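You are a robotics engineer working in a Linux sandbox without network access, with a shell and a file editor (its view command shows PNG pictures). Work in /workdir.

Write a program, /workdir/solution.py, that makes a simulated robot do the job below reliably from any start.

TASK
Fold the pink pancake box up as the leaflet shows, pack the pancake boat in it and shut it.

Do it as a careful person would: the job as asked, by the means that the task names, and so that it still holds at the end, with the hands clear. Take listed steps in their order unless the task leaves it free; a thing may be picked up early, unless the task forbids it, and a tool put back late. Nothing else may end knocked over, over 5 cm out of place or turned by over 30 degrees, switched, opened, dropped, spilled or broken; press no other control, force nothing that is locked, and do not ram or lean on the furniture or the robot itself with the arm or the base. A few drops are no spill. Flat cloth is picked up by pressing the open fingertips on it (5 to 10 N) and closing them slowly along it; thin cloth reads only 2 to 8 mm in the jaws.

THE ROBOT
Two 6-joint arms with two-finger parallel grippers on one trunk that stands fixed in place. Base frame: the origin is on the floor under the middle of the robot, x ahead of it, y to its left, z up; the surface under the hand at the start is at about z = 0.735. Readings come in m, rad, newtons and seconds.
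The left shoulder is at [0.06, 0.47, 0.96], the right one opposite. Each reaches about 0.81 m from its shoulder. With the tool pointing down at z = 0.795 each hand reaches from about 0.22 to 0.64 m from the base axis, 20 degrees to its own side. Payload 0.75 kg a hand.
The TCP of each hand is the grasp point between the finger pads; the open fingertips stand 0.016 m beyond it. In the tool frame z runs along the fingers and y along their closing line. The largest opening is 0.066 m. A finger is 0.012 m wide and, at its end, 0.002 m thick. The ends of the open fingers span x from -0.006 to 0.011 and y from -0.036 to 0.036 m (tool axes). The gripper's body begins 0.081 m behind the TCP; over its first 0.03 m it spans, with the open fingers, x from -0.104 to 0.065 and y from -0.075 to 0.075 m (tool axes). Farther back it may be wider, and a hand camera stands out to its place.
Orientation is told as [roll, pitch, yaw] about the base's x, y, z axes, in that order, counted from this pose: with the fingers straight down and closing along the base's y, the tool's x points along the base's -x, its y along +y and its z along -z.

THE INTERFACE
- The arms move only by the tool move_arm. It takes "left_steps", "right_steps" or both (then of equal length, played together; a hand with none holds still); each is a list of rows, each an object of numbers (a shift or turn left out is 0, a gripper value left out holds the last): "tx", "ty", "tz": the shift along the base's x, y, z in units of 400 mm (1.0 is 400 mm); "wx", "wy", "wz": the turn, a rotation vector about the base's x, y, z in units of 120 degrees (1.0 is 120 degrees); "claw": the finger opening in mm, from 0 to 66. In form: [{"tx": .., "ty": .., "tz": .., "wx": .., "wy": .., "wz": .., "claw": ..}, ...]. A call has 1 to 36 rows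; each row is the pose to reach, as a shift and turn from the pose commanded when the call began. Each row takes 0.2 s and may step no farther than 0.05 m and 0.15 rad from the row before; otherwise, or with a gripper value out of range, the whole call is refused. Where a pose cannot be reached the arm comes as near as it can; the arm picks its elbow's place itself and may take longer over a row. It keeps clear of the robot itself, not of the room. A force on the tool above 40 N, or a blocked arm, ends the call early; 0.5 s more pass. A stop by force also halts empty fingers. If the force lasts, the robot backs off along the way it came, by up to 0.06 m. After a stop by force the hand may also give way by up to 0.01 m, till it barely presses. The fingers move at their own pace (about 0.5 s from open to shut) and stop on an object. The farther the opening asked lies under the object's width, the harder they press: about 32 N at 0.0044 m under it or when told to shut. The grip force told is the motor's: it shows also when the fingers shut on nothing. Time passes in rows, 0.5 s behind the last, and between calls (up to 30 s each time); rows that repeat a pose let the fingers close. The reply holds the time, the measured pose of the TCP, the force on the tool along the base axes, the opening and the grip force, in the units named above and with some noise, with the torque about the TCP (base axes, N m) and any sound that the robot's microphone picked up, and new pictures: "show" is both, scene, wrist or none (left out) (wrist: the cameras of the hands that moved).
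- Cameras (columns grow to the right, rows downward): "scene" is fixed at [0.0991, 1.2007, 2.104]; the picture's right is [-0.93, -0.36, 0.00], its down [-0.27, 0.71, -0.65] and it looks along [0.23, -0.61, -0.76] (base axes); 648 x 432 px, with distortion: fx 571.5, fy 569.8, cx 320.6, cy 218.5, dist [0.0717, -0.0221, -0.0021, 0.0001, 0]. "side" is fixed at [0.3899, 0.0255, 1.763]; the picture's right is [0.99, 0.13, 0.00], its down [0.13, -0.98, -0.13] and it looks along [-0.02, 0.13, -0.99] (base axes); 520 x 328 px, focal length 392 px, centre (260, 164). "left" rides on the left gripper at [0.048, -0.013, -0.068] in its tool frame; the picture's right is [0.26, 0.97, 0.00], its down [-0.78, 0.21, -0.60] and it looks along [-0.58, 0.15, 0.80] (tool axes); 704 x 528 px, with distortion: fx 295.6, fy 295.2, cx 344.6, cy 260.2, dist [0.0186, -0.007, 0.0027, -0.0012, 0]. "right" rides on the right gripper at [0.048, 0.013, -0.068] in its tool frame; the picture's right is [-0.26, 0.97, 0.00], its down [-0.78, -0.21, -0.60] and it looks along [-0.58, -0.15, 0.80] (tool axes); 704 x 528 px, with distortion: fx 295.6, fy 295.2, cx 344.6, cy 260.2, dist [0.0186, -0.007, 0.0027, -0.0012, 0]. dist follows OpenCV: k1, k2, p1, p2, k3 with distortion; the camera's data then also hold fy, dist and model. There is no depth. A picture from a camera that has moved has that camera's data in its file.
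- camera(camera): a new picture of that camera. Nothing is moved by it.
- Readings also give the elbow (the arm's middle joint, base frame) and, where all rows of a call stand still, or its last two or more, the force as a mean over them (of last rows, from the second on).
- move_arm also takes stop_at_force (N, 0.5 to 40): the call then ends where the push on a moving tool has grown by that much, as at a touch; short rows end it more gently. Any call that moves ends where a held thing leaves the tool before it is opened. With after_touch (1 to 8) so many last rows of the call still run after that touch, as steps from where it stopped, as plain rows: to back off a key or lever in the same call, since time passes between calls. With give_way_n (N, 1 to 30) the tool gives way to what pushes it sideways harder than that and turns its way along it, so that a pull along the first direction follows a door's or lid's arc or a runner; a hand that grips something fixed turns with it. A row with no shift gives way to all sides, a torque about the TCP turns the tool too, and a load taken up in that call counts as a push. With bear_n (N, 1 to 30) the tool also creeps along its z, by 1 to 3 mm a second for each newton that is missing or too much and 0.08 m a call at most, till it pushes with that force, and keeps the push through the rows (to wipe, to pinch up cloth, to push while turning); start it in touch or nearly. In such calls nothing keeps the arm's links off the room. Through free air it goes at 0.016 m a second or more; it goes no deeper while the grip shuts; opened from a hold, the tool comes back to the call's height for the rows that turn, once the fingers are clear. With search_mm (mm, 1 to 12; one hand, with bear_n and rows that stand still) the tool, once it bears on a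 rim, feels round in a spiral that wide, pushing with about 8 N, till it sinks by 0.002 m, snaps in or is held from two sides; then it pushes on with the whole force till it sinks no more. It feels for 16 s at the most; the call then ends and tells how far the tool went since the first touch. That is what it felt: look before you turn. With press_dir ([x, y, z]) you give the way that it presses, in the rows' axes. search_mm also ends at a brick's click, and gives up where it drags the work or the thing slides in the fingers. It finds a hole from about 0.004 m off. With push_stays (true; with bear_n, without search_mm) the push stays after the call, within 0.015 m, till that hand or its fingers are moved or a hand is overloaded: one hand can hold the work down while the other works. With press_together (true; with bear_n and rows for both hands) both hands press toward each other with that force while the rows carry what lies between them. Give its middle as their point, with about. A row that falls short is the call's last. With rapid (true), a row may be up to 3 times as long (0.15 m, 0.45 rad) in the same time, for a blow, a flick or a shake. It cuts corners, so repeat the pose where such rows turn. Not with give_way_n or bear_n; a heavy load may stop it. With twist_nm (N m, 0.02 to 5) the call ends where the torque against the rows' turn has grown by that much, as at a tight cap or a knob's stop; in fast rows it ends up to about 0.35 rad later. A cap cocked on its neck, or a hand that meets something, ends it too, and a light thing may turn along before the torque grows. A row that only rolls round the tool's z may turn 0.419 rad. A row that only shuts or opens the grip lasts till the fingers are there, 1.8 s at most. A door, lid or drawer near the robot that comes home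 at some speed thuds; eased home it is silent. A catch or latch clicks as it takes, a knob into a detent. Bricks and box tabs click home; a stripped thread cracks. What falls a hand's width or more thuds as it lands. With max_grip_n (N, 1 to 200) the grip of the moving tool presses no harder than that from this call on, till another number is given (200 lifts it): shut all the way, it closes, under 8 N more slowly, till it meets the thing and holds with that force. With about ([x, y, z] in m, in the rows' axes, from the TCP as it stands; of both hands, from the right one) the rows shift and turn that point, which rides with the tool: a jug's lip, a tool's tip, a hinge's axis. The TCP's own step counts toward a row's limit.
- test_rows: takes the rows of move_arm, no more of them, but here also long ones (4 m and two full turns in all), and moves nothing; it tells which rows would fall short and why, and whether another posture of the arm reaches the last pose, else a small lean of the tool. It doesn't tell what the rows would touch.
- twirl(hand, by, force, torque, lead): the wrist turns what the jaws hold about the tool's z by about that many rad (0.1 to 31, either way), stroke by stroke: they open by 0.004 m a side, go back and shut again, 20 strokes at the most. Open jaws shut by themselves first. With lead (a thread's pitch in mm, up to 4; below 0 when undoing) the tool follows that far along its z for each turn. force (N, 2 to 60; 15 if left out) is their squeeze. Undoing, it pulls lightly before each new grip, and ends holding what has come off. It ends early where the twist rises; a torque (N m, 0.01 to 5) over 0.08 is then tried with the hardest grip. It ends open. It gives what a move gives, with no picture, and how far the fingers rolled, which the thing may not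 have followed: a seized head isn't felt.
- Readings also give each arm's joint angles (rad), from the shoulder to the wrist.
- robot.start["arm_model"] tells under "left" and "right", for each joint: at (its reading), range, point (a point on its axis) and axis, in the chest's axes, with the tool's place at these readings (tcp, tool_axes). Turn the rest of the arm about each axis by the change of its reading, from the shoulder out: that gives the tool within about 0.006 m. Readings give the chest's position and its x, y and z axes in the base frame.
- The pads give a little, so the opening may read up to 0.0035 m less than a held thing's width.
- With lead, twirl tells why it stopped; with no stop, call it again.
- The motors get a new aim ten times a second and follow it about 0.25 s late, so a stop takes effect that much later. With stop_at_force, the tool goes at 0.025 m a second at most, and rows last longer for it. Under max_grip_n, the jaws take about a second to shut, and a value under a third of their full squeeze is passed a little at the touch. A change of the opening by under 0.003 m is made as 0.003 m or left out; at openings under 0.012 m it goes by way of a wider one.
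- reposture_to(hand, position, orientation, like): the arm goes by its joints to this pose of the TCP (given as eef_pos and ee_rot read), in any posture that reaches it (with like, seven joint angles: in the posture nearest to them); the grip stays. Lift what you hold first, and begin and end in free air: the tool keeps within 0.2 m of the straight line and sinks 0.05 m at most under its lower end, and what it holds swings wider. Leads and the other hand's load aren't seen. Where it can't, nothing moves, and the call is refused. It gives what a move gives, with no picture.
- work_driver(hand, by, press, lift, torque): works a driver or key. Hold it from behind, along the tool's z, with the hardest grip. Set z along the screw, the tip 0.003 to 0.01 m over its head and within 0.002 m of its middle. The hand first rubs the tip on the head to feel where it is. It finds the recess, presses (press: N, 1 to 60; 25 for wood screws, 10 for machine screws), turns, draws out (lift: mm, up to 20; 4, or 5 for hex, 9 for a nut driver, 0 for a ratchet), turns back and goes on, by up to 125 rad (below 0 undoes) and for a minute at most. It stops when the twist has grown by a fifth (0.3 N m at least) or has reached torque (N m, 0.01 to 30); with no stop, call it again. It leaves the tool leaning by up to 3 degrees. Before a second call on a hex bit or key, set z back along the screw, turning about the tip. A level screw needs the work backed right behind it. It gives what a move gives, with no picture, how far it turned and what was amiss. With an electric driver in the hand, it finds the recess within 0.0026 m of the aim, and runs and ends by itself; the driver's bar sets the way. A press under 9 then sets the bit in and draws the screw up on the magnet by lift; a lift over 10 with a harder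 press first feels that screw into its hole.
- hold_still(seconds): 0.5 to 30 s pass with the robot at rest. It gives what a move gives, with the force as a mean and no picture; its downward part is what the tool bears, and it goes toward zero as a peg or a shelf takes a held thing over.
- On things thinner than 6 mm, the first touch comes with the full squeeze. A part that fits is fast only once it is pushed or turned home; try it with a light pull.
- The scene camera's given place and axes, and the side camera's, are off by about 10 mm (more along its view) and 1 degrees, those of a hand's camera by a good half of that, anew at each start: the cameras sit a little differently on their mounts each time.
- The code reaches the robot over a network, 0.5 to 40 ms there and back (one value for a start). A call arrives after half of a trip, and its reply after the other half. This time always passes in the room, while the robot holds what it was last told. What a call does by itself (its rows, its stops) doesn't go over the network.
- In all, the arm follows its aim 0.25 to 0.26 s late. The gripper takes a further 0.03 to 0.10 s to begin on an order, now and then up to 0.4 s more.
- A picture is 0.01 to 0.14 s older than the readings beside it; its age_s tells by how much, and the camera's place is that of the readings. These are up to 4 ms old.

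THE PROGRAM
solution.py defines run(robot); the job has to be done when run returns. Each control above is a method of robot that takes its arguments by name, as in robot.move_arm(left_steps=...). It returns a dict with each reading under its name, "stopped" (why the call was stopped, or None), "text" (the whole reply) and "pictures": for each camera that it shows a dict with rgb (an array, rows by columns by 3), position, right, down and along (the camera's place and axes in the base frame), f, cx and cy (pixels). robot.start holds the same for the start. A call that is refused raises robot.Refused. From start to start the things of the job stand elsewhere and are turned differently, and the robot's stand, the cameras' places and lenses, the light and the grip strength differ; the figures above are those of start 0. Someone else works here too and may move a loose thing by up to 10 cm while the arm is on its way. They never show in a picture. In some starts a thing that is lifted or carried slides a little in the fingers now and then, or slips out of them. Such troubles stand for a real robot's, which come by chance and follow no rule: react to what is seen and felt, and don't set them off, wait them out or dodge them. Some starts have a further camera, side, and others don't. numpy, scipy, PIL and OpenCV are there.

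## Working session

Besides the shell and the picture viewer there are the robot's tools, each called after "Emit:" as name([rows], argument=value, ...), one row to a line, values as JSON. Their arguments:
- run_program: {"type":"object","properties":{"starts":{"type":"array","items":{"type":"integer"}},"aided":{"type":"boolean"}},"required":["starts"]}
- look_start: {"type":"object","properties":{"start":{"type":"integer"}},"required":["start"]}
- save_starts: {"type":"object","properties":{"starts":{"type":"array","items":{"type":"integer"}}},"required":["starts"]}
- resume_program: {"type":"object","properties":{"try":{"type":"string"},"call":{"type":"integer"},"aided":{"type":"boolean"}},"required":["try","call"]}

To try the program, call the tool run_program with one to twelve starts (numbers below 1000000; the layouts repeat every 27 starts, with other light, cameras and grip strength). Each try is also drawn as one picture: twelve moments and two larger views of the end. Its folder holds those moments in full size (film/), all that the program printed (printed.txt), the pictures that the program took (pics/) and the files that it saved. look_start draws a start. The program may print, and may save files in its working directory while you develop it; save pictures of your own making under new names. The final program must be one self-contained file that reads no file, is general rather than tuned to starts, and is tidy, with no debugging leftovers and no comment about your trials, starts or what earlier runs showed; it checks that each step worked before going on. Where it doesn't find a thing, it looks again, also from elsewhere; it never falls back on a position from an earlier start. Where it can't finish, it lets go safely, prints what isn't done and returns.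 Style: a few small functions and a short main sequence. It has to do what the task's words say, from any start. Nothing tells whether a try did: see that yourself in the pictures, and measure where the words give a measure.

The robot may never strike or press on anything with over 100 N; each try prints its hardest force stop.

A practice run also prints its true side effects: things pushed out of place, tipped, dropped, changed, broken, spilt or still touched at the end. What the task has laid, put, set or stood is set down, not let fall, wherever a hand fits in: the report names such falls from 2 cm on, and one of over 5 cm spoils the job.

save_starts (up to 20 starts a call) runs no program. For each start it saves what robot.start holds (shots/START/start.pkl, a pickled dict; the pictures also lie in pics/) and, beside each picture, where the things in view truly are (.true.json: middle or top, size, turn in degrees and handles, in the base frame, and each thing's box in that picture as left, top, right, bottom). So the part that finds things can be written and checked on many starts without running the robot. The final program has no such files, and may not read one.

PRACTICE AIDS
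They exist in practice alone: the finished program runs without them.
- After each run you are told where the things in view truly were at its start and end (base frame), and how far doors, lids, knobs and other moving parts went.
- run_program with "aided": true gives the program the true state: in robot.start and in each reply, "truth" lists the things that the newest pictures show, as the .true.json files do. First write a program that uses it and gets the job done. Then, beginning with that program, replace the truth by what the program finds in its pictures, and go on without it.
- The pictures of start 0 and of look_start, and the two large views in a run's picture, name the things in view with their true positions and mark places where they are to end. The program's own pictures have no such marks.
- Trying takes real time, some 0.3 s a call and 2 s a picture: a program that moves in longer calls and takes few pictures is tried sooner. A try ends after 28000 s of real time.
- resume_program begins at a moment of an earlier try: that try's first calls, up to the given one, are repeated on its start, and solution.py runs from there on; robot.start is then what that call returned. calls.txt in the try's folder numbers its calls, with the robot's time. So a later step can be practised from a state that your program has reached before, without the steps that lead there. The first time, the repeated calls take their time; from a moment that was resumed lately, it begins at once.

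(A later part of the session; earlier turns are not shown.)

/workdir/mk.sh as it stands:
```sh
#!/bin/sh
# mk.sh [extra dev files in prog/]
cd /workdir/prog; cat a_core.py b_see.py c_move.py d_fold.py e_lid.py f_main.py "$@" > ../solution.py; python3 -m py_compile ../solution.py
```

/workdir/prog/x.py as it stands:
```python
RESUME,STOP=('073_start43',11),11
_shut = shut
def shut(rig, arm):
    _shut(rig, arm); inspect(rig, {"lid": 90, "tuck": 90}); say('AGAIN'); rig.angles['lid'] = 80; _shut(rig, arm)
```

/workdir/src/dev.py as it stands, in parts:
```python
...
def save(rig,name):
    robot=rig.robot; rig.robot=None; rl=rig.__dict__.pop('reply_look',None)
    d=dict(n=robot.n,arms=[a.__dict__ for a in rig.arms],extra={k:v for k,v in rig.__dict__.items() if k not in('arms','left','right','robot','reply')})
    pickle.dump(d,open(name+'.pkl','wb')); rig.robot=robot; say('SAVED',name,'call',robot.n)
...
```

```bash
cd /workdir; : > prog/x.py; BOX=-30 HANDS=0 python3 tmp/dry.py 0 21 | cut -c1-330; ./mk.sh; cp solution.py keep/final_090.py; awk 'length>140' solution.py | wc -l; wc -l solution.py; python3 -m pyflakes solution.py 2>&1 | head -3
```

```text
The boat is packed and the box is shut.
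0 949s calibrate/survey l q5 14 ; calibrate/survey r q5 16 ; fold_front_ear/hold_front l q5 15 ; fold_front_ear/let_go l q5 15 ; fold_front_ear/hold_front r q5 15 ; fold_front_ear/let_go r q5 15 ; hold_back/hold_front l q5 14 ; hold_back/let_go l q5 14 ; fold_side/roll_side r q5 15 ; fold_side/roll_side l q5 16 ; shut/lower_lid 
The boat is packed and the box is shut.
21 953s calibrate/survey l q5 14 ; set_aside/carry r q5 8 ; slide/drag r limit 4 q2; calibrate/survey r q5 16 ; fold_front_ear/hold_front l q5 15 ; fold_front_ear/let_go l q5 15 ; fold_front_ear/hold_front r q5 15 ; fold_front_ear/let_go r q5 15 ; hold_back/hold_front l q5 14 ; hold_back/let_go l q5 14 ; fold_side/roll_side r q5
0
1362 solution.py
python3.13: No module named pyflakes
```

Emit:
run_program(starts=[220,221,222,223,224,225,226,227,228,229])

```text
start 220: the program ran to its end; ended at 1243 s after 499 calls; force stops 2, the hardest at 40 N; side effects: none; picture: runs/090_start220/film.png
truly, at the start (base frame, m): pink pancake box middle [0.341, 0.18, 0.736], turned -69.0 degrees; pancake boat middle [0.49, -0.142, 0.753], turned -173.0 degrees; pink pancake box inside top [0.345, 0.182, 0.738], turned -69.0 degrees; pink pancake box back wall middle [0.424, 0.211, 0.736], turned to -0.0 degrees (shut 90.0, open 0.0); pink pancake box left back ear middle [0.38, 0.324, 0.736], turned to 0.0 degrees (shut 90.0, open 0.0); pink pancake box left lid wing middle [0.468, 0.343, 0.736], turned to 0.0 degrees (shut 90.0, open 0.0); pink pancake box lid middle [0.505, 0.241, 0.736], turned to -0.0 degrees (shut 90.0, open 0.0); pink pancake box left outer wall middle [0.297, 0.3, 0.736], turned to -0.0 degrees (shut 90.0, open 0.0); pink pancake box right front ear middle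 [0.303, 0.036, 0.736], turned to -0.0 degrees (shut 90.0, open 0.0); pink pancake box tuck flap middle [0.582, 0.27, 0.736], turned to -0.0 degrees (shut 90.0, open 0.0); pink pancake box left wall top middle [0.285, 0.33, 0.736], turned to 0.0 degrees (shut 90.0, open 0.0); pink pancake box right lid wing middle [0.544, 0.14, 0.736], turned to 0.0 degrees (shut 90.0, open 0.0); pink pancake box right wall top middle [0.397, 0.03, 0.736], turned to 0.0 degrees (shut 90.0, open 0.0); pink pancake box right inner wall middle [0.408, 0.001, 0.736], turned to 0.0 degrees (shut 90.0, open 0.0); pink pancake box left inner wall middle [0.274, 0.36, 0.736], turned to 0.0 degrees (shut 90.0, open 0.0); pink pancake box right back ear middle [0.465, 0.097, 0.736], turned to 0.0 degrees (shut 90.0, open 0.0)
truly, at the end (base frame, m): pink pancake box middle [0.373, 0.004, 0.736], turned -93.0 degrees; pancake boat middle [0.387, 0.002, 0.756], turned -94.0 degrees; pink pancake box right wall top middle [0.368, -0.091, 0.794], turned to 90.5 degrees (shut 90.0, open 0.0); pink pancake box left wall top middle [0.379, 0.099, 0.795], turned to 89.7 degrees (shut 90.0, open 0.0); pink pancake box left front ear middle [0.346, 0.101, 0.765], turned to 89.5 degrees (shut 90.0, open 0.0); pink pancake box right lid wing middle [0.368, -0.083, 0.771], turned to 87.7 degrees (shut 90.0, open 0.0); pink pancake box right outer wall middle [0.368, -0.094, 0.766], turned to 89.6 degrees (shut 90.0, open 0.0); pink pancake box left lid wing middle [0.379, 0.092, 0.771], turned to 88.9 degrees (shut 90.0, open 0.0); pink pancake box right front ear middle [0.335, -0.088, 0.765], turned to 89.9 degrees (shut 90.0, open 0.0); pink pancake box left outer wall middle [0.379, 0.103, 0.766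], turned to 89.5 degrees (shut 90.0, open 0.0); pink pancake box right inner wall middle [0.368, -0.087, 0.766], turned to 89.9 degrees (shut 90.0, open 0.0); pink pancake box left inner wall middle [0.379, 0.096, 0.766], turned to 89.6 degrees (shut 90.0, open 0.0); pink pancake box right back ear middle [0.4, -0.092, 0.764], turned to 89.8 degrees (shut 90.0, open 0.0); pink pancake box left back ear middle [0.411, 0.097, 0.764], turned to 89.5 degrees (shut 90.0, open 0.0); pink pancake box lid middle [0.374, 0.004, 0.793], turned to 90.7 degrees (shut 90.0, open 0.0); pink pancake box tuck flap middle [0.317, 0.008, 0.765], turned to 89.4 degrees (shut 90.0, open 0.0)
truly, parts that move: pink pancake box back wall turns from 90 (shut) to 0 (open) degrees: -0 at the start, -0 to 91.3 on the way, 91.2 at the end; pink pancake box left back ear turns from 90 (shut) to 0 (open) degrees: 0 at the start, 0 to 172 on the way, 89.5 at the end; pink pancake box left lid wing turns from 90 (shut) to 0 (open) degrees: 0 at the start, 0 to 90 on the way, 88.9 at the end; pink pancake box lid turns from 90 (shut) to 0 (open) degrees: -0 at the start, -36.4 to 91.1 on the way, 90.7 at the end; pink pancake box left outer wall turns from 90 (shut) to 0 (open) degrees: -0 at the start, -0 to 90.8 on the way, 89.5 at the end; pink pancake box right front ear turns from 90 (shut) to 0 (open) degrees: -0 at the start, -78.3 to 170.4 on the way, 89.9 at the end; pink pancake box tuck flap turns from 90 (shut) to 0 (open) degrees: -0 at the start, -0 to 150.5 on the way, 89.4 at the end; pink pancake box left wall top turns from 90 (shut) to 0 (open) degrees: 0 at the start, 0 to 98.4 on the way, 89.7 at the end
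Letting go: stopped in row 1 (left hand): the force on the tool passed its limit at 40 N (the readings are from after the stop); the commanded pose is now the measured one
Letting go: stopped in row 12 (left hand): the force on the tool passed its limit at 40 N (the readings are from after the stop); the commanded pose is now the measured one
The boat is packed and the box is shut.

start 221: the program ran to its end; ended at 1176 s after 491 calls; force stops 0; side effects: none; picture: runs/090_start221/film.png
truly, at the start (base frame, m): pink pancake box middle [0.333, 0.238, 0.736], turned -60.0 degrees; pancake boat middle [0.506, -0.105, 0.753], turned -77.0 degrees; pink pancake box inside top [0.336, 0.24, 0.738], turned -60.0 degrees; beater jar middle [0.485, -0.495, 0.791], turned -90.0 degrees; wooden crank knob middle [0.46, -0.39, 0.753], turned -90.0 degrees; jar seal middle [0.623, -0.5, 0.741], turned -90.0 degrees; beater whisk middle [0.585, -0.379, 0.819], turned -90.0 degrees; pink pancake box left back ear middle [0.348, 0.386, 0.736], turned to 0.0 degrees (shut 90.0, open 0.0); pink pancake box left lid wing middle [0.432, 0.419, 0.736], turned to 0.0 degrees (shut 90.0, open 0.0); pink pancake box left outer wall middle [0.27, 0.349, 0.736], turned to -0.0 degrees (shut 90.0, open 0.0); pink pancake box left wall top middle [0.254, 0.377, 0.736], turned to 0.0 degrees (shut 90.0, open 0.0); whisk rack middle [0.585, -0.345, 0.8], turned -90.0 degrees; pink pancake box left inner wall middle [0.238, 0.404, 0.736], turned to 0.0 degrees (shut 90.0, open 0.0); pink pancake box back wall middle [0.41, 0.281, 0.736], turned to -0.0 degrees (shut 90.0, open 0.0); pink pancake box lid middle [0.485, 0.324, 0.736], turned to -0.0 degrees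 (shut 90.0, open 0.0); beater whisk middle [0.585, -0.311, 0.819], turned -90.0 degrees
truly, at the end (base frame, m): pink pancake box middle [0.376, 0.003, 0.736], turned -91.0 degrees; pancake boat middle [0.381, -0.005, 0.756], turned -91.0 degrees; pink pancake box inside top [0.38, 0.003, 0.738], turned -91.0 degrees; pink pancake box right wall top middle [0.374, -0.093, 0.794], turned to 93.0 degrees (shut 90.0, open 0.0); pink pancake box left wall top middle [0.378, 0.098, 0.795], turned to 88.6 degrees (shut 90.0, open 0.0); pink pancake box right lid wing middle [0.374, -0.085, 0.772], turned to 87.8 degrees (shut 90.0, open 0.0); pink pancake box right outer wall middle [0.374, -0.096, 0.766], turned to 89.6 degrees (shut 90.0, open 0.0); pink pancake box left lid wing middle [0.378, 0.09, 0.772], turned to 88.9 degrees (shut 90.0, open 0.0); pink pancake box right front ear middle [0.341, -0.092, 0.764], turned to 90.0 degrees (shut 90.0, open 0.0); pink pancake box left front ear middle [0.345, 0.098, 0.764], turned to 89.5 degrees (shut 90.0, open 0.0); pink pancake box left outer wall middle [0.378, 0.101, 0.766], turned to 89.5 degrees (shut 90.0, open 0.0); pink pancake box right inner wall middle [0.374, -0.089, 0.766], turned to 87.4 degrees (shut 90.0, open 0.0); pink pancake box left inner wall middle [0.378, 0.094, 0.766], turned to 90.7 degrees (shut 90.0, open 0.0); pink pancake box right back ear middle [0.406, -0.093, 0.764], turned to 90.0 degrees (shut 90.0, open 0.0); pink pancake box left back ear middle [0.41, 0.097, 0.764], turned to 89.5 degrees (shut 90.0, open 0.0); pink pancake box lid middle [0.377, 0.003, 0.793], turned to 90.6 degrees (shut 90.0, open 0.0)
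truly, parts that move: pink pancake box left back ear turns from 90 (shut) to 0 (open) degrees: 0 at the start, 0 to 172 on the way, 89.5 at the end; pink pancake box left lid wing turns from 90 (shut) to 0 (open) degrees: 0 at the start, 0 to 89.9 on the way, 88.9 at the end; pink pancake box left outer wall turns from 90 (shut) to 0 (open) degrees: -0 at the start, -2.5 to 90.8 on the way, 89.5 at the end; pink pancake box left wall top turns from 90 (shut) to 0 (open) degrees: 0 at the start, -0.6 to 99 on the way, 88.6 at the end; pink pancake box left inner wall turns from 90 (shut) to 0 (open) degrees: 0 at the start, -0.4 to 109.6 on the way, 90.7 at the end; pink pancake box back wall turns from 90 (shut) to 0 (open) degrees: -0 at the start, -0 to 91.3 on the way, 90.8 at the end; pink pancake box lid turns from 90 (shut) to 0 (open) degrees: -0 at the start, -41.5 to 91.5 on the way, 90.6 at the end; pink pancake box right inner wall turns from 90 (shut) to 0 (open) degrees: 0 at the start, 0 to 109.1 on the way, 87.4 at the end
The boat is packed and the box is shut.

start 222: the program ran to its end; ended at 1114 s after 450 calls; force stops 0; side effects: none; picture: runs/090_start222/film.png
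truly, at the start (base frame, m): pink pancake box middle [0.312, 0.163, 0.736], turned -116.0 degrees; pancake boat middle [0.488, -0.161, 0.753], turned 76.0 degrees; pink pancake box inside top [0.316, 0.162, 0.738], turned -116.0 degrees; pink pancake box left inner wall middle [0.396, 0.336, 0.736], turned to 0.0 degrees (shut 90.0, open 0.0); pink pancake box left wall top middle [0.382, 0.307, 0.736], turned to 0.0 degrees (shut 90.0, open 0.0); pink pancake box left outer wall middle [0.368, 0.278, 0.736], turned to -0.0 degrees (shut 90.0, open 0.0); pink pancake box left back ear middle [0.443, 0.234, 0.736], turned to 0.0 degrees (shut 90.0, open 0.0); pink pancake box left front ear middle [0.288, 0.31, 0.736], turned to -0.0 degrees (shut 90.0, open 0.0); pink pancake box left lid wing middle [0.518, 0.184, 0.736], turned to 0.0 degrees (shut 90.0, open 0.0); pink pancake box right inner wall middle [0.228, -0.009, 0.736], turned to 0.0 degrees (shut 90.0, open 0.0); pink pancake box right wall top middle [0.242, 0.02, 0.736], turned to 0.0 degrees (shut 90.0, open 0.0); pink pancake box back wall middle [0.392, 0.125, 0.736], turned to -0.0 degrees (shut 90.0, open 0.0); pink pancake box front wall middle [0.234, 0.202, 0.736], turned to 0.0 degrees (shut 90.0, open 0.0); pink pancake box right back ear middle [0.337, 0.017, 0.736], turned to 0.0 degrees (shut 90.0, open 0.0); pink pancake box right outer wall middle [0.257, 0.049, 0.736], turned to -0.0 degrees (shut 90.0, open 0.0); pink pancake box right lid wing middle [0.423, -0.011, 0.736], turned to 0.0 degrees (shut 90.0, open 0.0)
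truly, at the end (base frame, m): pink pancake box middle [0.381, 0.003, 0.736], turned -91.0 degrees; pancake boat middle [0.392, 0.001, 0.756], turned 89.0 degrees; pink pancake box inside top [0.385, 0.003, 0.738], turned -91.0 degrees; pink pancake box right wall top middle [0.38, -0.092, 0.795], turned to 89.5 degrees (shut 90.0, open 0.0); pink pancake box left wall top middle [0.382, 0.099, 0.795], turned to 88.5 degrees (shut 90.0, open 0.0); pink pancake box right lid wing middle [0.38, -0.084, 0.771], turned to 87.7 degrees (shut 90.0, open 0.0); pink pancake box right outer wall middle [0.38, -0.095, 0.766], turned to 89.6 degrees (shut 90.0, open 0.0); pink pancake box left lid wing middle [0.382, 0.091, 0.771], turned to 88.9 degrees (shut 90.0, open 0.0); pink pancake box left outer wall middle [0.382, 0.102, 0.766], turned to 89.5 degrees (shut 90.0, open 0.0); pink pancake box left front ear middle [0.349, 0.099, 0.765], turned to 89.5 degrees (shut 90.0, open 0.0); pink pancake box right front ear middle [0.347, -0.091, 0.765], turned to 89.9 degrees (shut 90.0, open 0.0); pink pancake box right inner wall middle [0.38, -0.088, 0.766], turned to 91.0 degrees (shut 90.0, open 0.0); pink pancake box left inner wall middle [0.382, 0.095, 0.766], turned to 90.8 degrees (shut 90.0, open 0.0); pink pancake box right back ear middle [0.412, -0.092, 0.764], turned to 89.9 degrees (shut 90.0, open 0.0); pink pancake box left back ear middle [0.414, 0.098, 0.764], turned to 89.5 degrees (shut 90.0, open 0.0); pink pancake box lid middle [0.381, 0.003, 0.793], turned to 90.6 degrees (shut 90.0, open 0.0)
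truly, parts that move: pink pancake box left inner wall turns from 90 (shut) to 0 (open) degrees: 0 at the start, 0 to 110.7 on the way, 90.8 at the end; pink pancake box left wall top turns from 90 (shut) to 0 (open) degrees: 0 at the start, -1 to 98.9 on the way, 88.5 at the end; pink pancake box left outer wall turns from 90 (shut) to 0 (open) degrees: -0 at the start, -0 to 90.8 on the way, 89.5 at the end; pink pancake box left back ear turns from 90 (shut) to 0 (open) degrees: 0 at the start, 0 to 172 on the way, 89.5 at the end; pink pancake box left front ear turns from 90 (shut) to 0 (open) degrees: -0 at the start, -74.7 to 170.1 on the way, 89.5 at the end; pink pancake box left lid wing turns from 90 (shut) to 0 (open) degrees: 0 at the start, 0 to 90.6 on the way, 88.9 at the end; pink pancake box right inner wall turns from 90 (shut) to 0 (open) degrees: 0 at the start, 0 to 110.6 on the way, 91 at the end; pink pancake box right wall top turns from 90 (shut) to 0 (open) degrees: 0 at the start, -0.6 to 97.2 on the way, 89.5 at the end
The boat is packed and the box is shut.

start 223: the program ran to its end; ended at 1079 s after 428 calls; force stops 0; side effects: none; picture: runs/090_start223/film.png
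truly, at the start (base frame, m): pink pancake box middle [0.306, -0.038, 0.736], turned -75.0 degrees; pancake boat middle [0.481, -0.283, 0.753], turned -101.0 degrees; pink pancake box inside top [0.31, -0.037, 0.738], turned -75.0 degrees; pink pancake box back wall middle [0.392, -0.016, 0.736], turned to -0.0 degrees (shut 90.0, open 0.0); pink pancake box left back ear middle [0.359, 0.101, 0.736], turned to 0.0 degrees (shut 90.0, open 0.0); pink pancake box left outer wall middle [0.274, 0.085, 0.736], turned to -0.0 degrees (shut 90.0, open 0.0); pink pancake box left wall top middle [0.265, 0.116, 0.736], turned to 0.0 degrees (shut 90.0, open 0.0); pink pancake box lid middle [0.475, 0.007, 0.736], turned to -0.0 degrees (shut 90.0, open 0.0); pink pancake box left lid wing middle [0.448, 0.112, 0.736], turned to 0.0 degrees (shut 90.0, open 0.0); pink pancake box front wall middle [0.222, -0.061, 0.736], turned to 0.0 degrees (shut 90.0, open 0.0); pink pancake box left inner wall middle [0.257, 0.147, 0.736], turned to 0.0 degrees (shut 90.0, open 0.0); pink pancake box left front ear middle [0.191, 0.056, 0.736], turned to -0.0 degrees (shut 90.0, open 0.0); pink pancake box right back ear middle [0.421, -0.133, 0.736], turned to 0.0 degrees (shut 90.0, open 0.0); beater whisk middle [0.585, -0.511, 0.819], turned -90.0 degrees; pink pancake box right outer wall middle [0.339, -0.162, 0.736], turned to -0.0 degrees (shut 90.0, open 0.0); pink pancake box right lid wing middle [0.504, -0.098, 0.736], turned to 0.0 degrees (shut 90.0, open 0.0)
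truly, at the end (base frame, m): pink pancake box middle [0.363, 0.002, 0.736], turned -90.0 degrees; pancake boat middle [0.373, -0.003, 0.756], turned -90.0 degrees; pink pancake box inside top [0.367, 0.002, 0.738], turned -90.0 degrees; pink pancake box right wall top middle [0.362, -0.093, 0.795], turned to 89.8 degrees (shut 90.0, open 0.0); pink pancake box left wall top middle [0.363, 0.098, 0.794], turned to 91.9 degrees (shut 90.0, open 0.0); pink pancake box right lid wing middle [0.362, -0.085, 0.771], turned to 87.8 degrees (shut 90.0, open 0.0); pink pancake box right outer wall middle [0.362, -0.096, 0.766], turned to 89.6 degrees (shut 90.0, open 0.0); pink pancake box left lid wing middle [0.363, 0.09, 0.771], turned to 88.9 degrees (shut 90.0, open 0.0); pink pancake box left outer wall middle [0.363, 0.101, 0.766], turned to 89.5 degrees (shut 90.0, open 0.0); pink pancake box right front ear middle [0.329, -0.092, 0.765], turned to 90.0 degrees (shut 90.0, open 0.0); pink pancake box left front ear middle [0.33, 0.098, 0.765], turned to 89.5 degrees (shut 90.0, open 0.0); pink pancake box right inner wall middle [0.362, -0.09, 0.766], turned to 90.6 degrees (shut 90.0, open 0.0); pink pancake box left inner wall middle [0.363, 0.094, 0.766], turned to 87.4 degrees (shut 90.0, open 0.0); pink pancake box right back ear middle [0.395, -0.093, 0.764], turned to 90.0 degrees (shut 90.0, open 0.0); pink pancake box left back ear middle [0.395, 0.097, 0.764], turned to 89.5 degrees (shut 90.0, open 0.0); pink pancake box lid middle [0.363, 0.002, 0.792], turned to 91.0 degrees (shut 90.0, open 0.0)
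truly, parts that move: pink pancake box back wall turns from 90 (shut) to 0 (open) degrees: -0 at the start, -0 to 91.3 on the way, 91.2 at the end; pink pancake box left back ear turns from 90 (shut) to 0 (open) degrees: 0 at the start, 0 to 172 on the way, 89.5 at the end; pink pancake box left outer wall turns from 90 (shut) to 0 (open) degrees: -0 at the start, -0 to 90.8 on the way, 89.5 at the end; pink pancake box left wall top turns from 90 (shut) to 0 (open) degrees: 0 at the start, 0 to 98.8 on the way, 91.9 at the end; pink pancake box lid turns from 90 (shut) to 0 (open) degrees: -0 at the start, -37.5 to 91.1 on the way, 91 at the end; pink pancake box left lid wing turns from 90 (shut) to 0 (open) degrees: 0 at the start, -0.2 to 89.5 on the way, 88.9 at the end; pink pancake box front wall turns from 90 (shut) to 0 (open) degrees: 0 at the start, 0 to 159.4 on the way, 89.2 at the end; pink pancake box left inner wall turns from 90 (shut) to 0 (open) degrees: 0 at the start, 0 to 106.6 on the way, 87.4 at the end
The boat is packed and the box is shut.

start 224: the program ran to its end; ended at 1109 s after 456 calls; force stops 0; side effects: none; picture: runs/090_start224/film.png
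truly, at the start (base frame, m): pink pancake box middle [0.347, -0.001, 0.736], turned -94.0 degrees; pancake boat middle [0.487, -0.269, 0.753], turned -60.0 degrees; pink pancake box inside top [0.351, -0.001, 0.738], turned -94.0 degrees; pink pancake box left outer wall middle [0.356, 0.127, 0.736], turned to -0.0 degrees (shut 90.0, open 0.0); pink pancake box left front ear middle [0.269, 0.127, 0.736], turned to -0.0 degrees (shut 90.0, open 0.0); pink pancake box left wall top middle [0.358, 0.159, 0.736], turned to 0.0 degrees (shut 90.0, open 0.0); pink pancake box front wall middle [0.259, 0.006, 0.736], turned to 0.0 degrees (shut 90.0, open 0.0); pink pancake box left back ear middle [0.442, 0.114, 0.736], turned to 0.0 degrees (shut 90.0, open 0.0); pink pancake box back wall middle [0.434, -0.007, 0.736], turned to -0.0 degrees (shut 90.0, open 0.0); pink pancake box left inner wall middle [0.361, 0.191, 0.736], turned to 0.0 degrees (shut 90.0, open 0.0); beater whisk middle [0.585, -0.511, 0.819], turned -90.0 degrees; pink pancake box right inner wall middle [0.332, -0.192, 0.736], turned to 0.0 degrees (shut 90.0, open 0.0); pink pancake box left lid wing middle [0.53, 0.094, 0.736], turned to 0.0 degrees (shut 90.0, open 0.0); pink pancake box right outer wall middle [0.337, -0.128, 0.736], turned to -0.0 degrees (shut 90.0, open 0.0); pink pancake box lid middle [0.521, -0.013, 0.736], turned to -0.0 degrees (shut 90.0, open 0.0); pink pancake box right front ear middle [0.251, -0.115, 0.736], turned to -0.0 degrees (shut 90.0, open 0.0)
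truly, at the end (base frame, m): pink pancake box middle [0.368, 0.003, 0.736], turned -92.0 degrees; pancake boat middle [0.375, 0.001, 0.756], turned -92.0 degrees; pink pancake box inside top [0.372, 0.003, 0.738], turned -92.0 degrees; pink pancake box right wall top middle [0.366, -0.092, 0.794], turned to 94.1 degrees (shut 90.0, open 0.0); pink pancake box left wall top middle [0.371, 0.099, 0.794], turned to 92.8 degrees (shut 90.0, open 0.0); pink pancake box right lid wing middle [0.366, -0.084, 0.771], turned to 88.4 degrees (shut 90.0, open 0.0); pink pancake box right outer wall middle [0.366, -0.095, 0.766], turned to 89.6 degrees (shut 90.0, open 0.0); pink pancake box left lid wing middle [0.371, 0.091, 0.771], turned to 88.9 degrees (shut 90.0, open 0.0); pink pancake box left front ear middle [0.338, 0.099, 0.765], turned to 89.5 degrees (shut 90.0, open 0.0); pink pancake box left outer wall middle [0.371, 0.102, 0.766], turned to 89.5 degrees (shut 90.0, open 0.0); pink pancake box right front ear middle [0.332, -0.091, 0.765], turned to 89.6 degrees (shut 90.0, open 0.0); pink pancake box right inner wall middle [0.366, -0.088, 0.766], turned to 85.7 degrees (shut 90.0, open 0.0); pink pancake box left inner wall middle [0.371, 0.095, 0.766], turned to 86.5 degrees (shut 90.0, open 0.0); pink pancake box right back ear middle [0.398, -0.093, 0.764], turned to 89.7 degrees (shut 90.0, open 0.0); pink pancake box left back ear middle [0.403, 0.098, 0.764], turned to 89.5 degrees (shut 90.0, open 0.0); pink pancake box lid middle [0.369, 0.003, 0.793], turned to 90.7 degrees (shut 90.0, open 0.0)
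truly, parts that move: pink pancake box left outer wall turns from 90 (shut) to 0 (open) degrees: -0 at the start, -1.7 to 90.9 on the way, 89.5 at the end; pink pancake box left front ear turns from 90 (shut) to 0 (open) degrees: -0 at the start, -75.5 to 171.6 on the way, 89.5 at the end; pink pancake box left wall top turns from 90 (shut) to 0 (open) degrees: 0 at the start, -0.4 to 99 on the way, 92.8 at the end; pink pancake box front wall turns from 90 (shut) to 0 (open) degrees: 0 at the start, 0 to 160.1 on the way, 89.2 at the end; pink pancake box left back ear turns from 90 (shut) to 0 (open) degrees: 0 at the start, 0 to 172 on the way, 89.5 at the end; pink pancake box back wall turns from 90 (shut) to 0 (open) degrees: -0 at the start, -0 to 91.3 on the way, 91.3 at the end; pink pancake box left inner wall turns from 90 (shut) to 0 (open) degrees: 0 at the start, 0 to 110.5 on the way, 86.5 at the end; pink pancake box right inner wall turns from 90 (shut) to 0 (open) degrees: 0 at the start, 0 to 109 on the way, 85.7 at the end
The boat is packed and the box is shut.

start 225: the program ran to its end; ended at 1040 s after 412 calls; force stops 0; side effects: none; picture: runs/090_start225/film.png
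truly, at the start (base frame, m): pink pancake box middle [0.319, 0.094, 0.736], turned -94.0 degrees; pancake boat middle [0.505, -0.176, 0.753], turned -10.0 degrees; pink pancake box inside top [0.323, 0.093, 0.738], turned -94.0 degrees; pink pancake box right inner wall middle [0.306, -0.098, 0.736], turned to 0.0 degrees (shut 90.0, open 0.0); pink pancake box right wall top middle [0.308, -0.066, 0.736], turned to 0.0 degrees (shut 90.0, open 0.0); pink pancake box right outer wall middle [0.31, -0.034, 0.736], turned to -0.0 degrees (shut 90.0, open 0.0); pink pancake box right back ear middle [0.397, -0.033, 0.736], turned to 0.0 degrees (shut 90.0, open 0.0); pink pancake box left back ear middle [0.414, 0.208, 0.736], turned to 0.0 degrees (shut 90.0, open 0.0); pink pancake box left wall top middle [0.33, 0.253, 0.736], turned to 0.0 degrees (shut 90.0, open 0.0); pink pancake box left outer wall middle [0.328, 0.221, 0.736], turned to -0.0 degrees (shut 90.0, open 0.0); pink pancake box left inner wall middle [0.332, 0.285, 0.736], turned to 0.0 degrees (shut 90.0, open 0.0); pink pancake box right front ear middle [0.224, -0.021, 0.736], turned to -0.0 degrees (shut 90.0, open 0.0); pink pancake box left lid wing middle [0.501, 0.19, 0.736], turned to 0.0 degrees (shut 90.0, open 0.0); pink pancake box right lid wing middle [0.487, -0.027, 0.736], turned to 0.0 degrees (shut 90.0, open 0.0); pink pancake box back wall middle [0.407, 0.087, 0.736], turned to -0.0 degrees (shut 90.0, open 0.0); pink pancake box left front ear middle [0.241, 0.22, 0.736], turned to -0.0 degrees (shut 90.0, open 0.0)
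truly, at the end (base frame, m): pink pancake box middle [0.369, -0.002, 0.736], turned -93.0 degrees; pancake boat middle [0.38, -0.004, 0.756], turned -94.0 degrees; pink pancake box inside top [0.373, -0.002, 0.738], turned -93.0 degrees; pink pancake box right wall top middle [0.364, -0.097, 0.795], turned to 89.7 degrees (shut 90.0, open 0.0); pink pancake box left wall top middle [0.374, 0.093, 0.795], turned to 88.6 degrees (shut 90.0, open 0.0); pink pancake box right lid wing middle [0.364, -0.09, 0.771], turned to 87.7 degrees (shut 90.0, open 0.0); pink pancake box right outer wall middle [0.363, -0.101, 0.766], turned to 89.6 degrees (shut 90.0, open 0.0); pink pancake box left front ear middle [0.34, 0.094, 0.765], turned to 89.5 degrees (shut 90.0, open 0.0); pink pancake box right front ear middle [0.33, -0.095, 0.765], turned to 89.9 degrees (shut 90.0, open 0.0); pink pancake box right inner wall middle [0.364, -0.094, 0.766], turned to 90.7 degrees (shut 90.0, open 0.0); pink pancake box left lid wing middle [0.373, 0.085, 0.771], turned to 88.9 degrees (shut 90.0, open 0.0); pink pancake box left outer wall middle [0.374, 0.096, 0.766], turned to 89.5 degrees (shut 90.0, open 0.0); pink pancake box left inner wall middle [0.373, 0.089, 0.766], turned to 90.7 degrees (shut 90.0, open 0.0); pink pancake box left back ear middle [0.406, 0.091, 0.764], turned to 89.5 degrees (shut 90.0, open 0.0); pink pancake box lid middle [0.369, -0.002, 0.792], turned to 91.1 degrees (shut 90.0, open 0.0); pink pancake box front wall middle [0.309, 0.001, 0.765], turned to 89.3 degrees (shut 90.0, open 0.0)
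truly, parts that move: pink pancake box right inner wall turns from 90 (shut) to 0 (open) degrees: 0 at the start, 0 to 110.7 on the way, 90.7 at the end; pink pancake box right wall top turns from 90 (shut) to 0 (open) degrees: 0 at the start, -1.4 to 95.3 on the way, 89.7 at the end; pink pancake box right outer wall turns from 90 (shut) to 0 (open) degrees: -0 at the start, -0 to 91.2 on the way, 89.6 at the end; pink pancake box right back ear turns from 90 (shut) to 0 (open) degrees: 0 at the start, 0 to 172 on the way, 90 at the end; pink pancake box left back ear turns from 90 (shut) to 0 (open) degrees: 0 at the start, 0 to 172 on the way, 89.5 at the end; pink pancake box left wall top turns from 90 (shut) to 0 (open) degrees: 0 at the start, 0 to 98.6 on the way, 88.6 at the end; pink pancake box left outer wall turns from 90 (shut) to 0 (open) degrees: -0 at the start, -0 to 90.8 on the way, 89.5 at the end; pink pancake box left inner wall turns from 90 (shut) to 0 (open) degrees: 0 at the start, 0 to 109.9 on the way, 90.7 at the end
The boat is packed and the box is shut.

start 226: the program ran to its end; ended at 1056 s after 423 calls; force stops 0; side effects: none; picture: runs/090_start226/film.png
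truly, at the start (base frame, m): pink pancake box middle [0.305, 0.001, 0.736], turned -92.0 degrees; pancake boat middle [0.484, -0.24, 0.753], turned 55.0 degrees; pink pancake box inside top [0.309, 0.001, 0.738], turned -92.0 degrees; pink pancake box left outer wall middle [0.309, 0.129, 0.736], turned to -0.0 degrees (shut 90.0, open 0.0); pink pancake box left back ear middle [0.395, 0.12, 0.736], turned to 0.0 degrees (shut 90.0, open 0.0); pink pancake box left wall top middle [0.31, 0.161, 0.736], turned to 0.0 degrees (shut 90.0, open 0.0); pink pancake box left inner wall middle [0.311, 0.193, 0.736], turned to 0.0 degrees (shut 90.0, open 0.0); pink pancake box back wall middle [0.393, -0.001, 0.736], turned to -0.0 degrees (shut 90.0, open 0.0); beater whisk middle [0.585, -0.461, 0.819], turned -90.0 degrees; pink pancake box left front ear middle [0.222, 0.125, 0.736], turned to -0.0 degrees (shut 90.0, open 0.0); pink pancake box left lid wing middle [0.484, 0.105, 0.736], turned to 0.0 degrees (shut 90.0, open 0.0); pink pancake box front wall middle [0.218, 0.004, 0.736], turned to 0.0 degrees (shut 90.0, open 0.0); pink pancake box lid middle [0.48, -0.004, 0.736], turned to -0.0 degrees (shut 90.0, open 0.0); whisk rack middle [0.585, -0.495, 0.8], turned -90.0 degrees; beater whisk middle [0.585, -0.529, 0.819], turned -90.0 degrees; pink pancake box right inner wall middle [0.3, -0.19, 0.736], turned to 0.0 degrees (shut 90.0, open 0.0)
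truly, at the end (base frame, m): pink pancake box middle [0.374, 0.002, 0.736], turned -92.0 degrees; pancake boat middle [0.387, -0.002, 0.756], turned 86.0 degrees; pink pancake box inside top [0.378, 0.002, 0.738], turned -92.0 degrees; pink pancake box right wall top middle [0.37, -0.093, 0.794], turned to 90.7 degrees (shut 90.0, open 0.0); pink pancake box left wall top middle [0.379, 0.097, 0.795], turned to 89.8 degrees (shut 90.0, open 0.0); pink pancake box right lid wing middle [0.371, -0.085, 0.771], turned to 87.8 degrees (shut 90.0, open 0.0); pink pancake box right outer wall middle [0.37, -0.096, 0.766], turned to 89.6 degrees (shut 90.0, open 0.0); pink pancake box right front ear middle [0.337, -0.091, 0.765], turned to 90.0 degrees (shut 90.0, open 0.0); pink pancake box right inner wall middle [0.37, -0.089, 0.766], turned to 89.7 degrees (shut 90.0, open 0.0); pink pancake box left front ear middle [0.345, 0.099, 0.765], turned to 89.5 degrees (shut 90.0, open 0.0); pink pancake box left lid wing middle [0.378, 0.09, 0.771], turned to 88.9 degrees (shut 90.0, open 0.0); pink pancake box left outer wall middle [0.379, 0.101, 0.766], turned to 89.5 degrees (shut 90.0, open 0.0); pink pancake box left inner wall middle [0.378, 0.094, 0.766], turned to 89.5 degrees (shut 90.0, open 0.0); pink pancake box right back ear middle [0.403, -0.094, 0.764], turned to 90.0 degrees (shut 90.0, open 0.0); pink pancake box left back ear middle [0.411, 0.096, 0.764], turned to 89.5 degrees (shut 90.0, open 0.0); pink pancake box lid middle [0.375, 0.002, 0.792], turned to 90.9 degrees (shut 90.0, open 0.0)
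truly, parts that move: pink pancake box left outer wall turns from 90 (shut) to 0 (open) degrees: -0 at the start, -0 to 90.8 on the way, 89.5 at the end; pink pancake box left back ear turns from 90 (shut) to 0 (open) degrees: 0 at the start, 0 to 172 on the way, 89.5 at the end; pink pancake box left wall top turns from 90 (shut) to 0 (open) degrees: 0 at the start, 0 to 98.9 on the way, 89.8 at the end; pink pancake box left inner wall turns from 90 (shut) to 0 (open) degrees: 0 at the start, 0 to 109.3 on the way, 89.5 at the end; pink pancake box back wall turns from 90 (shut) to 0 (open) degrees: -0 at the start, -0 to 91.3 on the way, 91.3 at the end; pink pancake box left front ear turns from 90 (shut) to 0 (open) degrees: -0 at the start, -76.8 to 170.8 on the way, 89.5 at the end; pink pancake box left lid wing turns from 90 (shut) to 0 (open) degrees: 0 at the start, -0.4 to 90.1 on the way, 88.9 at the end; pink pancake box front wall turns from 90 (shut) to 0 (open) degrees: 0 at the start, 0 to 160.5 on the way, 89.1 at the end
The boat is packed and the box is shut.

start 227: the program ran to its end; ended at 1091 s after 444 calls; force stops 0; side effects: none; picture: runs/090_start227/film.png
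truly, at the start (base frame, m): pink pancake box middle [0.384, 0.145, 0.736], turned -82.0 degrees; pancake boat middle [0.534, -0.209, 0.753], turned 98.0 degrees; pink pancake box inside top [0.388, 0.145, 0.738], turned -82.0 degrees; pink pancake box left outer wall middle [0.367, 0.271, 0.736], turned to -0.0 degrees (shut 90.0, open 0.0); pink pancake box back wall middle [0.472, 0.156, 0.736], turned to -0.0 degrees (shut 90.0, open 0.0); pink pancake box left wall top middle [0.363, 0.303, 0.736], turned to 0.0 degrees (shut 90.0, open 0.0); pink pancake box left back ear middle [0.454, 0.276, 0.736], turned to 0.0 degrees (shut 90.0, open 0.0); pink pancake box front wall middle [0.297, 0.133, 0.736], turned to 0.0 degrees (shut 90.0, open 0.0); pink pancake box left front ear middle [0.282, 0.253, 0.736], turned to -0.0 degrees (shut 90.0, open 0.0); pink pancake box left inner wall middle [0.359, 0.335, 0.736], turned to 0.0 degrees (shut 90.0, open 0.0); pink pancake box lid middle [0.557, 0.168, 0.736], turned to -0.0 degrees (shut 90.0, open 0.0); pink pancake box left lid wing middle [0.544, 0.275, 0.736], turned to 0.0 degrees (shut 90.0, open 0.0); pink pancake box right outer wall middle [0.401, 0.018, 0.736], turned to -0.0 degrees (shut 90.0, open 0.0); pink pancake box right back ear middle [0.486, 0.036, 0.736], turned to 0.0 degrees (shut 90.0, open 0.0); pink pancake box right front ear middle [0.314, 0.013, 0.736], turned to -0.0 degrees (shut 90.0, open 0.0); pink pancake box right wall top middle [0.405, -0.014, 0.736], turned to 0.0 degrees (shut 90.0, open 0.0)
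truly, at the end (base frame, m): pink pancake box middle [0.367, -0.007, 0.736], turned -92.0 degrees; pancake boat middle [0.38, -0.008, 0.756], turned 88.0 degrees; pink pancake box inside top [0.371, -0.007, 0.738], turned -92.0 degrees; pink pancake box right wall top middle [0.365, -0.102, 0.795], turned to 90.1 degrees (shut 90.0, open 0.0); pink pancake box left wall top middle [0.37, 0.088, 0.795], turned to 89.0 degrees (shut 90.0, open 0.0); pink pancake box right lid wing middle [0.365, -0.095, 0.771], turned to 87.8 degrees (shut 90.0, open 0.0); pink pancake box right outer wall middle [0.365, -0.105, 0.766], turned to 89.6 degrees (shut 90.0, open 0.0); pink pancake box left lid wing middle [0.369, 0.081, 0.771], turned to 88.9 degrees (shut 90.0, open 0.0); pink pancake box left outer wall middle [0.37, 0.092, 0.766], turned to 89.5 degrees (shut 90.0, open 0.0); pink pancake box right inner wall middle [0.365, -0.099, 0.766], turned to 90.3 degrees (shut 90.0, open 0.0); pink pancake box left front ear middle [0.337, 0.089, 0.765], turned to 89.5 degrees (shut 90.0, open 0.0); pink pancake box left inner wall middle [0.37, 0.085, 0.766], turned to 90.3 degrees (shut 90.0, open 0.0); pink pancake box right back ear middle [0.397, -0.102, 0.764], turned to 90.0 degrees (shut 90.0, open 0.0); pink pancake box left back ear middle [0.402, 0.087, 0.764], turned to 89.5 degrees (shut 90.0, open 0.0); pink pancake box lid middle [0.368, -0.007, 0.793], turned to 90.6 degrees (shut 90.0, open 0.0); pink pancake box tuck flap middle [0.312, -0.005, 0.765], turned to 90.3 degrees (shut 90.0, open 0.0)
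truly, parts that move: pink pancake box left outer wall turns from 90 (shut) to 0 (open) degrees: -0 at the start, -0.1 to 90.8 on the way, 89.5 at the end; pink pancake box back wall turns from 90 (shut) to 0 (open) degrees: -0 at the start, -0 to 91.3 on the way, 91.3 at the end; pink pancake box left wall top turns from 90 (shut) to 0 (open) degrees: 0 at the start, 0 to 98.4 on the way, 89 at the end; pink pancake box left back ear turns from 90 (shut) to 0 (open) degrees: 0 at the start, 0 to 172 on the way, 89.5 at the end; pink pancake box front wall turns from 90 (shut) to 0 (open) degrees: 0 at the start, 0 to 159.8 on the way, 89.2 at the end; pink pancake box left front ear turns from 90 (shut) to 0 (open) degrees: -0 at the start, -74.5 to 169.2 on the way, 89.5 at the end; pink pancake box left inner wall turns from 90 (shut) to 0 (open) degrees: 0 at the start, 0 to 109.2 on the way, 90.3 at the end; pink pancake box lid turns from 90 (shut) to 0 (open) degrees: -0 at the start, -36.8 to 91 on the way, 90.6 at the end
The boat is packed and the box is shut.

start 228: the program ran to its end; ended at 1105 s after 440 calls; force stops 0; side effects: none; picture: runs/090_start228/film.png
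truly, at the start (base frame, m): pink pancake box middle [0.315, 0.059, 0.736], turned -52.0 degrees; pancake boat middle [0.497, -0.223, 0.753], turned -84.0 degrees; pink pancake box inside top [0.318, 0.061, 0.738], turned -52.0 degrees; pink pancake box left back ear middle [0.309, 0.208, 0.736], turned to 0.0 degrees (shut 90.0, open 0.0); pink pancake box left lid wing middle [0.388, 0.252, 0.736], turned to 0.0 degrees (shut 90.0, open 0.0); pink pancake box back wall middle [0.385, 0.113, 0.736], turned to -0.0 degrees (shut 90.0, open 0.0); pink pancake box lid middle [0.453, 0.166, 0.736], turned to -0.0 degrees (shut 90.0, open 0.0); pink pancake box left outer wall middle [0.237, 0.16, 0.736], turned to -0.0 degrees (shut 90.0, open 0.0); pink pancake box right front ear middle [0.321, -0.09, 0.736], turned to -0.0 degrees (shut 90.0, open 0.0); pink pancake box right inner wall middle [0.432, -0.093, 0.736], turned to 0.0 degrees (shut 90.0, open 0.0); pink pancake box right wall top middle [0.413, -0.068, 0.736], turned to 0.0 degrees (shut 90.0, open 0.0); pink pancake box tuck flap middle [0.518, 0.216, 0.736], turned to -0.0 degrees (shut 90.0, open 0.0); pink pancake box left wall top middle [0.217, 0.185, 0.736], turned to 0.0 degrees (shut 90.0, open 0.0); pink pancake box right outer wall middle [0.393, -0.042, 0.736], turned to -0.0 degrees (shut 90.0, open 0.0); pink pancake box left inner wall middle [0.198, 0.21, 0.736], turned to 0.0 degrees (shut 90.0, open 0.0); pink pancake box right lid wing middle [0.52, 0.081, 0.736], turned to 0.0 degrees (shut 90.0, open 0.0)
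truly, at the end (base frame, m): pink pancake box middle [0.365, -0.003, 0.736], turned -91.0 degrees; pancake boat middle [0.377, -0.004, 0.756], turned -92.0 degrees; pink pancake box inside top [0.369, -0.003, 0.738], turned -91.0 degrees; pink pancake box right wall top middle [0.363, -0.098, 0.795], turned to 89.9 degrees (shut 90.0, open 0.0); pink pancake box left wall top middle [0.367, 0.093, 0.795], turned to 90.1 degrees (shut 90.0, open 0.0); pink pancake box right lid wing middle [0.363, -0.09, 0.771], turned to 87.8 degrees (shut 90.0, open 0.0); pink pancake box right outer wall middle [0.362, -0.101, 0.766], turned to 89.6 degrees (shut 90.0, open 0.0); pink pancake box right front ear middle [0.329, -0.097, 0.765], turned to 90.0 degrees (shut 90.0, open 0.0); pink pancake box left lid wing middle [0.367, 0.085, 0.771], turned to 88.9 degrees (shut 90.0, open 0.0); pink pancake box left front ear middle [0.334, 0.093, 0.765], turned to 89.5 degrees (shut 90.0, open 0.0); pink pancake box left outer wall middle [0.367, 0.096, 0.766], turned to 89.5 degrees (shut 90.0, open 0.0); pink pancake box right inner wall middle [0.363, -0.095, 0.766], turned to 90.5 degrees (shut 90.0, open 0.0); pink pancake box left inner wall middle [0.367, 0.089, 0.766], turned to 89.2 degrees (shut 90.0, open 0.0); pink pancake box right back ear middle [0.395, -0.098, 0.764], turned to 90.0 degrees (shut 90.0, open 0.0); pink pancake box left back ear middle [0.399, 0.092, 0.764], turned to 89.5 degrees (shut 90.0, open 0.0); pink pancake box lid middle [0.365, -0.003, 0.792], turned to 90.8 degrees (shut 90.0, open 0.0)
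truly, parts that move: pink pancake box left back ear turns from 90 (shut) to 0 (open) degrees: 0 at the start, 0 to 172 on the way, 89.5 at the end; pink pancake box left lid wing turns from 90 (shut) to 0 (open) degrees: 0 at the start, 0 to 89.6 on the way, 88.9 at the end; pink pancake box back wall turns from 90 (shut) to 0 (open) degrees: -0 at the start, -0 to 91.3 on the way, 91.3 at the end; pink pancake box lid turns from 90 (shut) to 0 (open) degrees: -0 at the start, -38 to 91.1 on the way, 90.8 at the end; pink pancake box left outer wall turns from 90 (shut) to 0 (open) degrees: -0 at the start, -0.1 to 90.8 on the way, 89.5 at the end; pink pancake box right front ear turns from 90 (shut) to 0 (open) degrees: -0 at the start, -69.1 to 171 on the way, 90 at the end; pink pancake box right inner wall turns from 90 (shut) to 0 (open) degrees: 0 at the start, 0 to 110.6 on the way, 90.5 at the end; pink pancake box right wall top turns from 90 (shut) to 0 (open) degrees: 0 at the start, -1.2 to 96.3 on the way, 89.9 at the end
The boat is packed and the box is shut.

start 229: the program ran to its end; ended at 1114 s after 438 calls; force stops 0; side effects: none; picture: runs/090_start229/film.png
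truly, at the start (base frame, m): pink pancake box middle [0.339, 0.23, 0.736], turned -124.0 degrees; pancake boat middle [0.494, -0.076, 0.753], turned -178.0 degrees; pink pancake box inside top [0.342, 0.228, 0.738], turned -124.0 degrees; beater jar middle [0.485, -0.545, 0.791], turned -90.0 degrees; pink pancake box left outer wall middle [0.41, 0.336, 0.736], turned to -0.0 degrees (shut 90.0, open 0.0); pink pancake box left front ear middle [0.335, 0.379, 0.736], turned to -0.0 degrees (shut 90.0, open 0.0); pink pancake box left wall top middle [0.428, 0.363, 0.736], turned to 0.0 degrees (shut 90.0, open 0.0); wooden crank knob middle [0.46, -0.44, 0.753], turned -90.0 degrees; pink pancake box front wall middle [0.266, 0.28, 0.736], turned to 0.0 degrees (shut 90.0, open 0.0); pink pancake box left inner wall middle [0.446, 0.389, 0.736], turned to 0.0 degrees (shut 90.0, open 0.0); pink pancake box left back ear middle [0.478, 0.282, 0.736], turned to 0.0 degrees (shut 90.0, open 0.0); pink pancake box back wall middle [0.412, 0.181, 0.736], turned to -0.0 degrees (shut 90.0, open 0.0); beater whisk middle [0.585, -0.429, 0.819], turned -90.0 degrees; jar seal middle [0.623, -0.55, 0.741], turned -90.0 degrees; pink pancake box left lid wing middle [0.545, 0.222, 0.736], turned to 0.0 degrees (shut 90.0, open 0.0); pink pancake box right front ear middle [0.199, 0.179, 0.736], turned to -0.0 degrees (shut 90.0, open 0.0)
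truly, at the end (base frame, m): pink pancake box middle [0.372, 0.0, 0.736], turned -92.0 degrees; pancake boat middle [0.382, 0.002, 0.756], turned -91.0 degrees; pink pancake box inside top [0.376, 0.0, 0.738], turned -92.0 degrees; pink pancake box right wall top middle [0.369, -0.095, 0.795], turned to 89.7 degrees (shut 90.0, open 0.0); pink pancake box left wall top middle [0.374, 0.095, 0.795], turned to 89.7 degrees (shut 90.0, open 0.0); pink pancake box right lid wing middle [0.369, -0.088, 0.771], turned to 87.7 degrees (shut 90.0, open 0.0); pink pancake box right outer wall middle [0.369, -0.099, 0.766], turned to 89.6 degrees (shut 90.0, open 0.0); pink pancake box right front ear middle [0.336, -0.094, 0.765], turned to 90.0 degrees (shut 90.0, open 0.0); pink pancake box left front ear middle [0.341, 0.096, 0.765], turned to 89.5 degrees (shut 90.0, open 0.0); pink pancake box right inner wall middle [0.369, -0.092, 0.766], turned to 90.7 degrees (shut 90.0, open 0.0); pink pancake box left lid wing middle [0.374, 0.087, 0.771], turned to 88.9 degrees (shut 90.0, open 0.0); pink pancake box left outer wall middle [0.374, 0.098, 0.766], turned to 89.5 degrees (shut 90.0, open 0.0); pink pancake box left inner wall middle [0.374, 0.091, 0.766], turned to 89.6 degrees (shut 90.0, open 0.0); pink pancake box right back ear middle [0.401, -0.096, 0.764], turned to 90.0 degrees (shut 90.0, open 0.0); pink pancake box left back ear middle [0.406, 0.094, 0.764], turned to 89.5 degrees (shut 90.0, open 0.0); pink pancake box lid middle [0.372, 0.0, 0.793], turned to 90.7 degrees (shut 90.0, open 0.0)
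truly, parts that move: pink pancake box left outer wall turns from 90 (shut) to 0 (open) degrees: -0 at the start, -0 to 90.8 on the way, 89.5 at the end; pink pancake box left front ear turns from 90 (shut) to 0 (open) degrees: -0 at the start, -78.2 to 170.9 on the way, 89.5 at the end; pink pancake box left wall top turns from 90 (shut) to 0 (open) degrees: 0 at the start, 0 to 98.9 on the way, 89.7 at the end; pink pancake box front wall turns from 90 (shut) to 0 (open) degrees: 0 at the start, 0 to 161 on the way, 89.2 at the end; pink pancake box left inner wall turns from 90 (shut) to 0 (open) degrees: 0 at the start, 0 to 110.7 on the way, 89.6 at the end; pink pancake box left back ear turns from 90 (shut) to 0 (open) degrees: 0 at the start, 0 to 172 on the way, 89.5 at the end; pink pancake box back wall turns from 90 (shut) to 0 (open) degrees: -0 at the start, -0 to 91.3 on the way, 91.2 at the end; pink pancake box left lid wing turns from 90 (shut) to 0 (open) degrees: 0 at the start, -0.3 to 90.9 on the way, 88.9 at the end
The boat is packed and the box is shut.
```

```bash
cd /workdir; python3 - <<'E'
from PIL import Image, ImageDraw
import glob
W=Image.new('RGB',(5*300,2*260),'white')
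for k,s in enumerate(range(220,230)):
    f=sorted(glob.glob(f'runs/090_start{s}/pics/*_left.png'))[-1]
    im=Image.open(f).crop((130,30,580,420)).resize((300,260)); ImageDraw.Draw(im).text((4,4),str(s),fill='yellow'); W.paste(im,(k%5*300,k//5*260))
W.save('tmp/a.png')
E
cmp solution.py keep/final_090.py && cmp solution.py runs/090_start220/solution.py && echo same; grep -nE "open\(|pickle|truth|print\(|DEV|TODO" solution.py; grep -B3 "reposture" runs/090_start220/calls.txt | tr '\n' ';' | cut -c1-900
```

```text
same
1289:    print("Letting go:", reason)
1359:        print("The boat is packed and the box is shut.")
1361:        print("Not done:", ", ".join(stage.__name__.replace("_", " ") for stage in stages))
1 0.8 s reposture_to;2 1.6 s reposture_to;--;187 439.0 s move_arm;188 439.7 s move_arm;189 440.7 s move_arm;190 441.4 s reposture_to;191 442.2 s reposture_to;--;217 499.7 s move_arm;218 500.7 s move_arm;219 503.6 s move_arm;220 504.4 s reposture_to;221 505.1 s reposture_to;--;341 819.9 s move_arm;342 825.0 s move_arm;343 826.9 s move_arm;344 827.7 s reposture_to;345 828.4 s reposture_to;--;390 952.3 s move_arm;391 958.0 s move_arm;392 959.9 s move_arm;393 960.7 s reposture_to;394 961.4 s reposture_to;
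```

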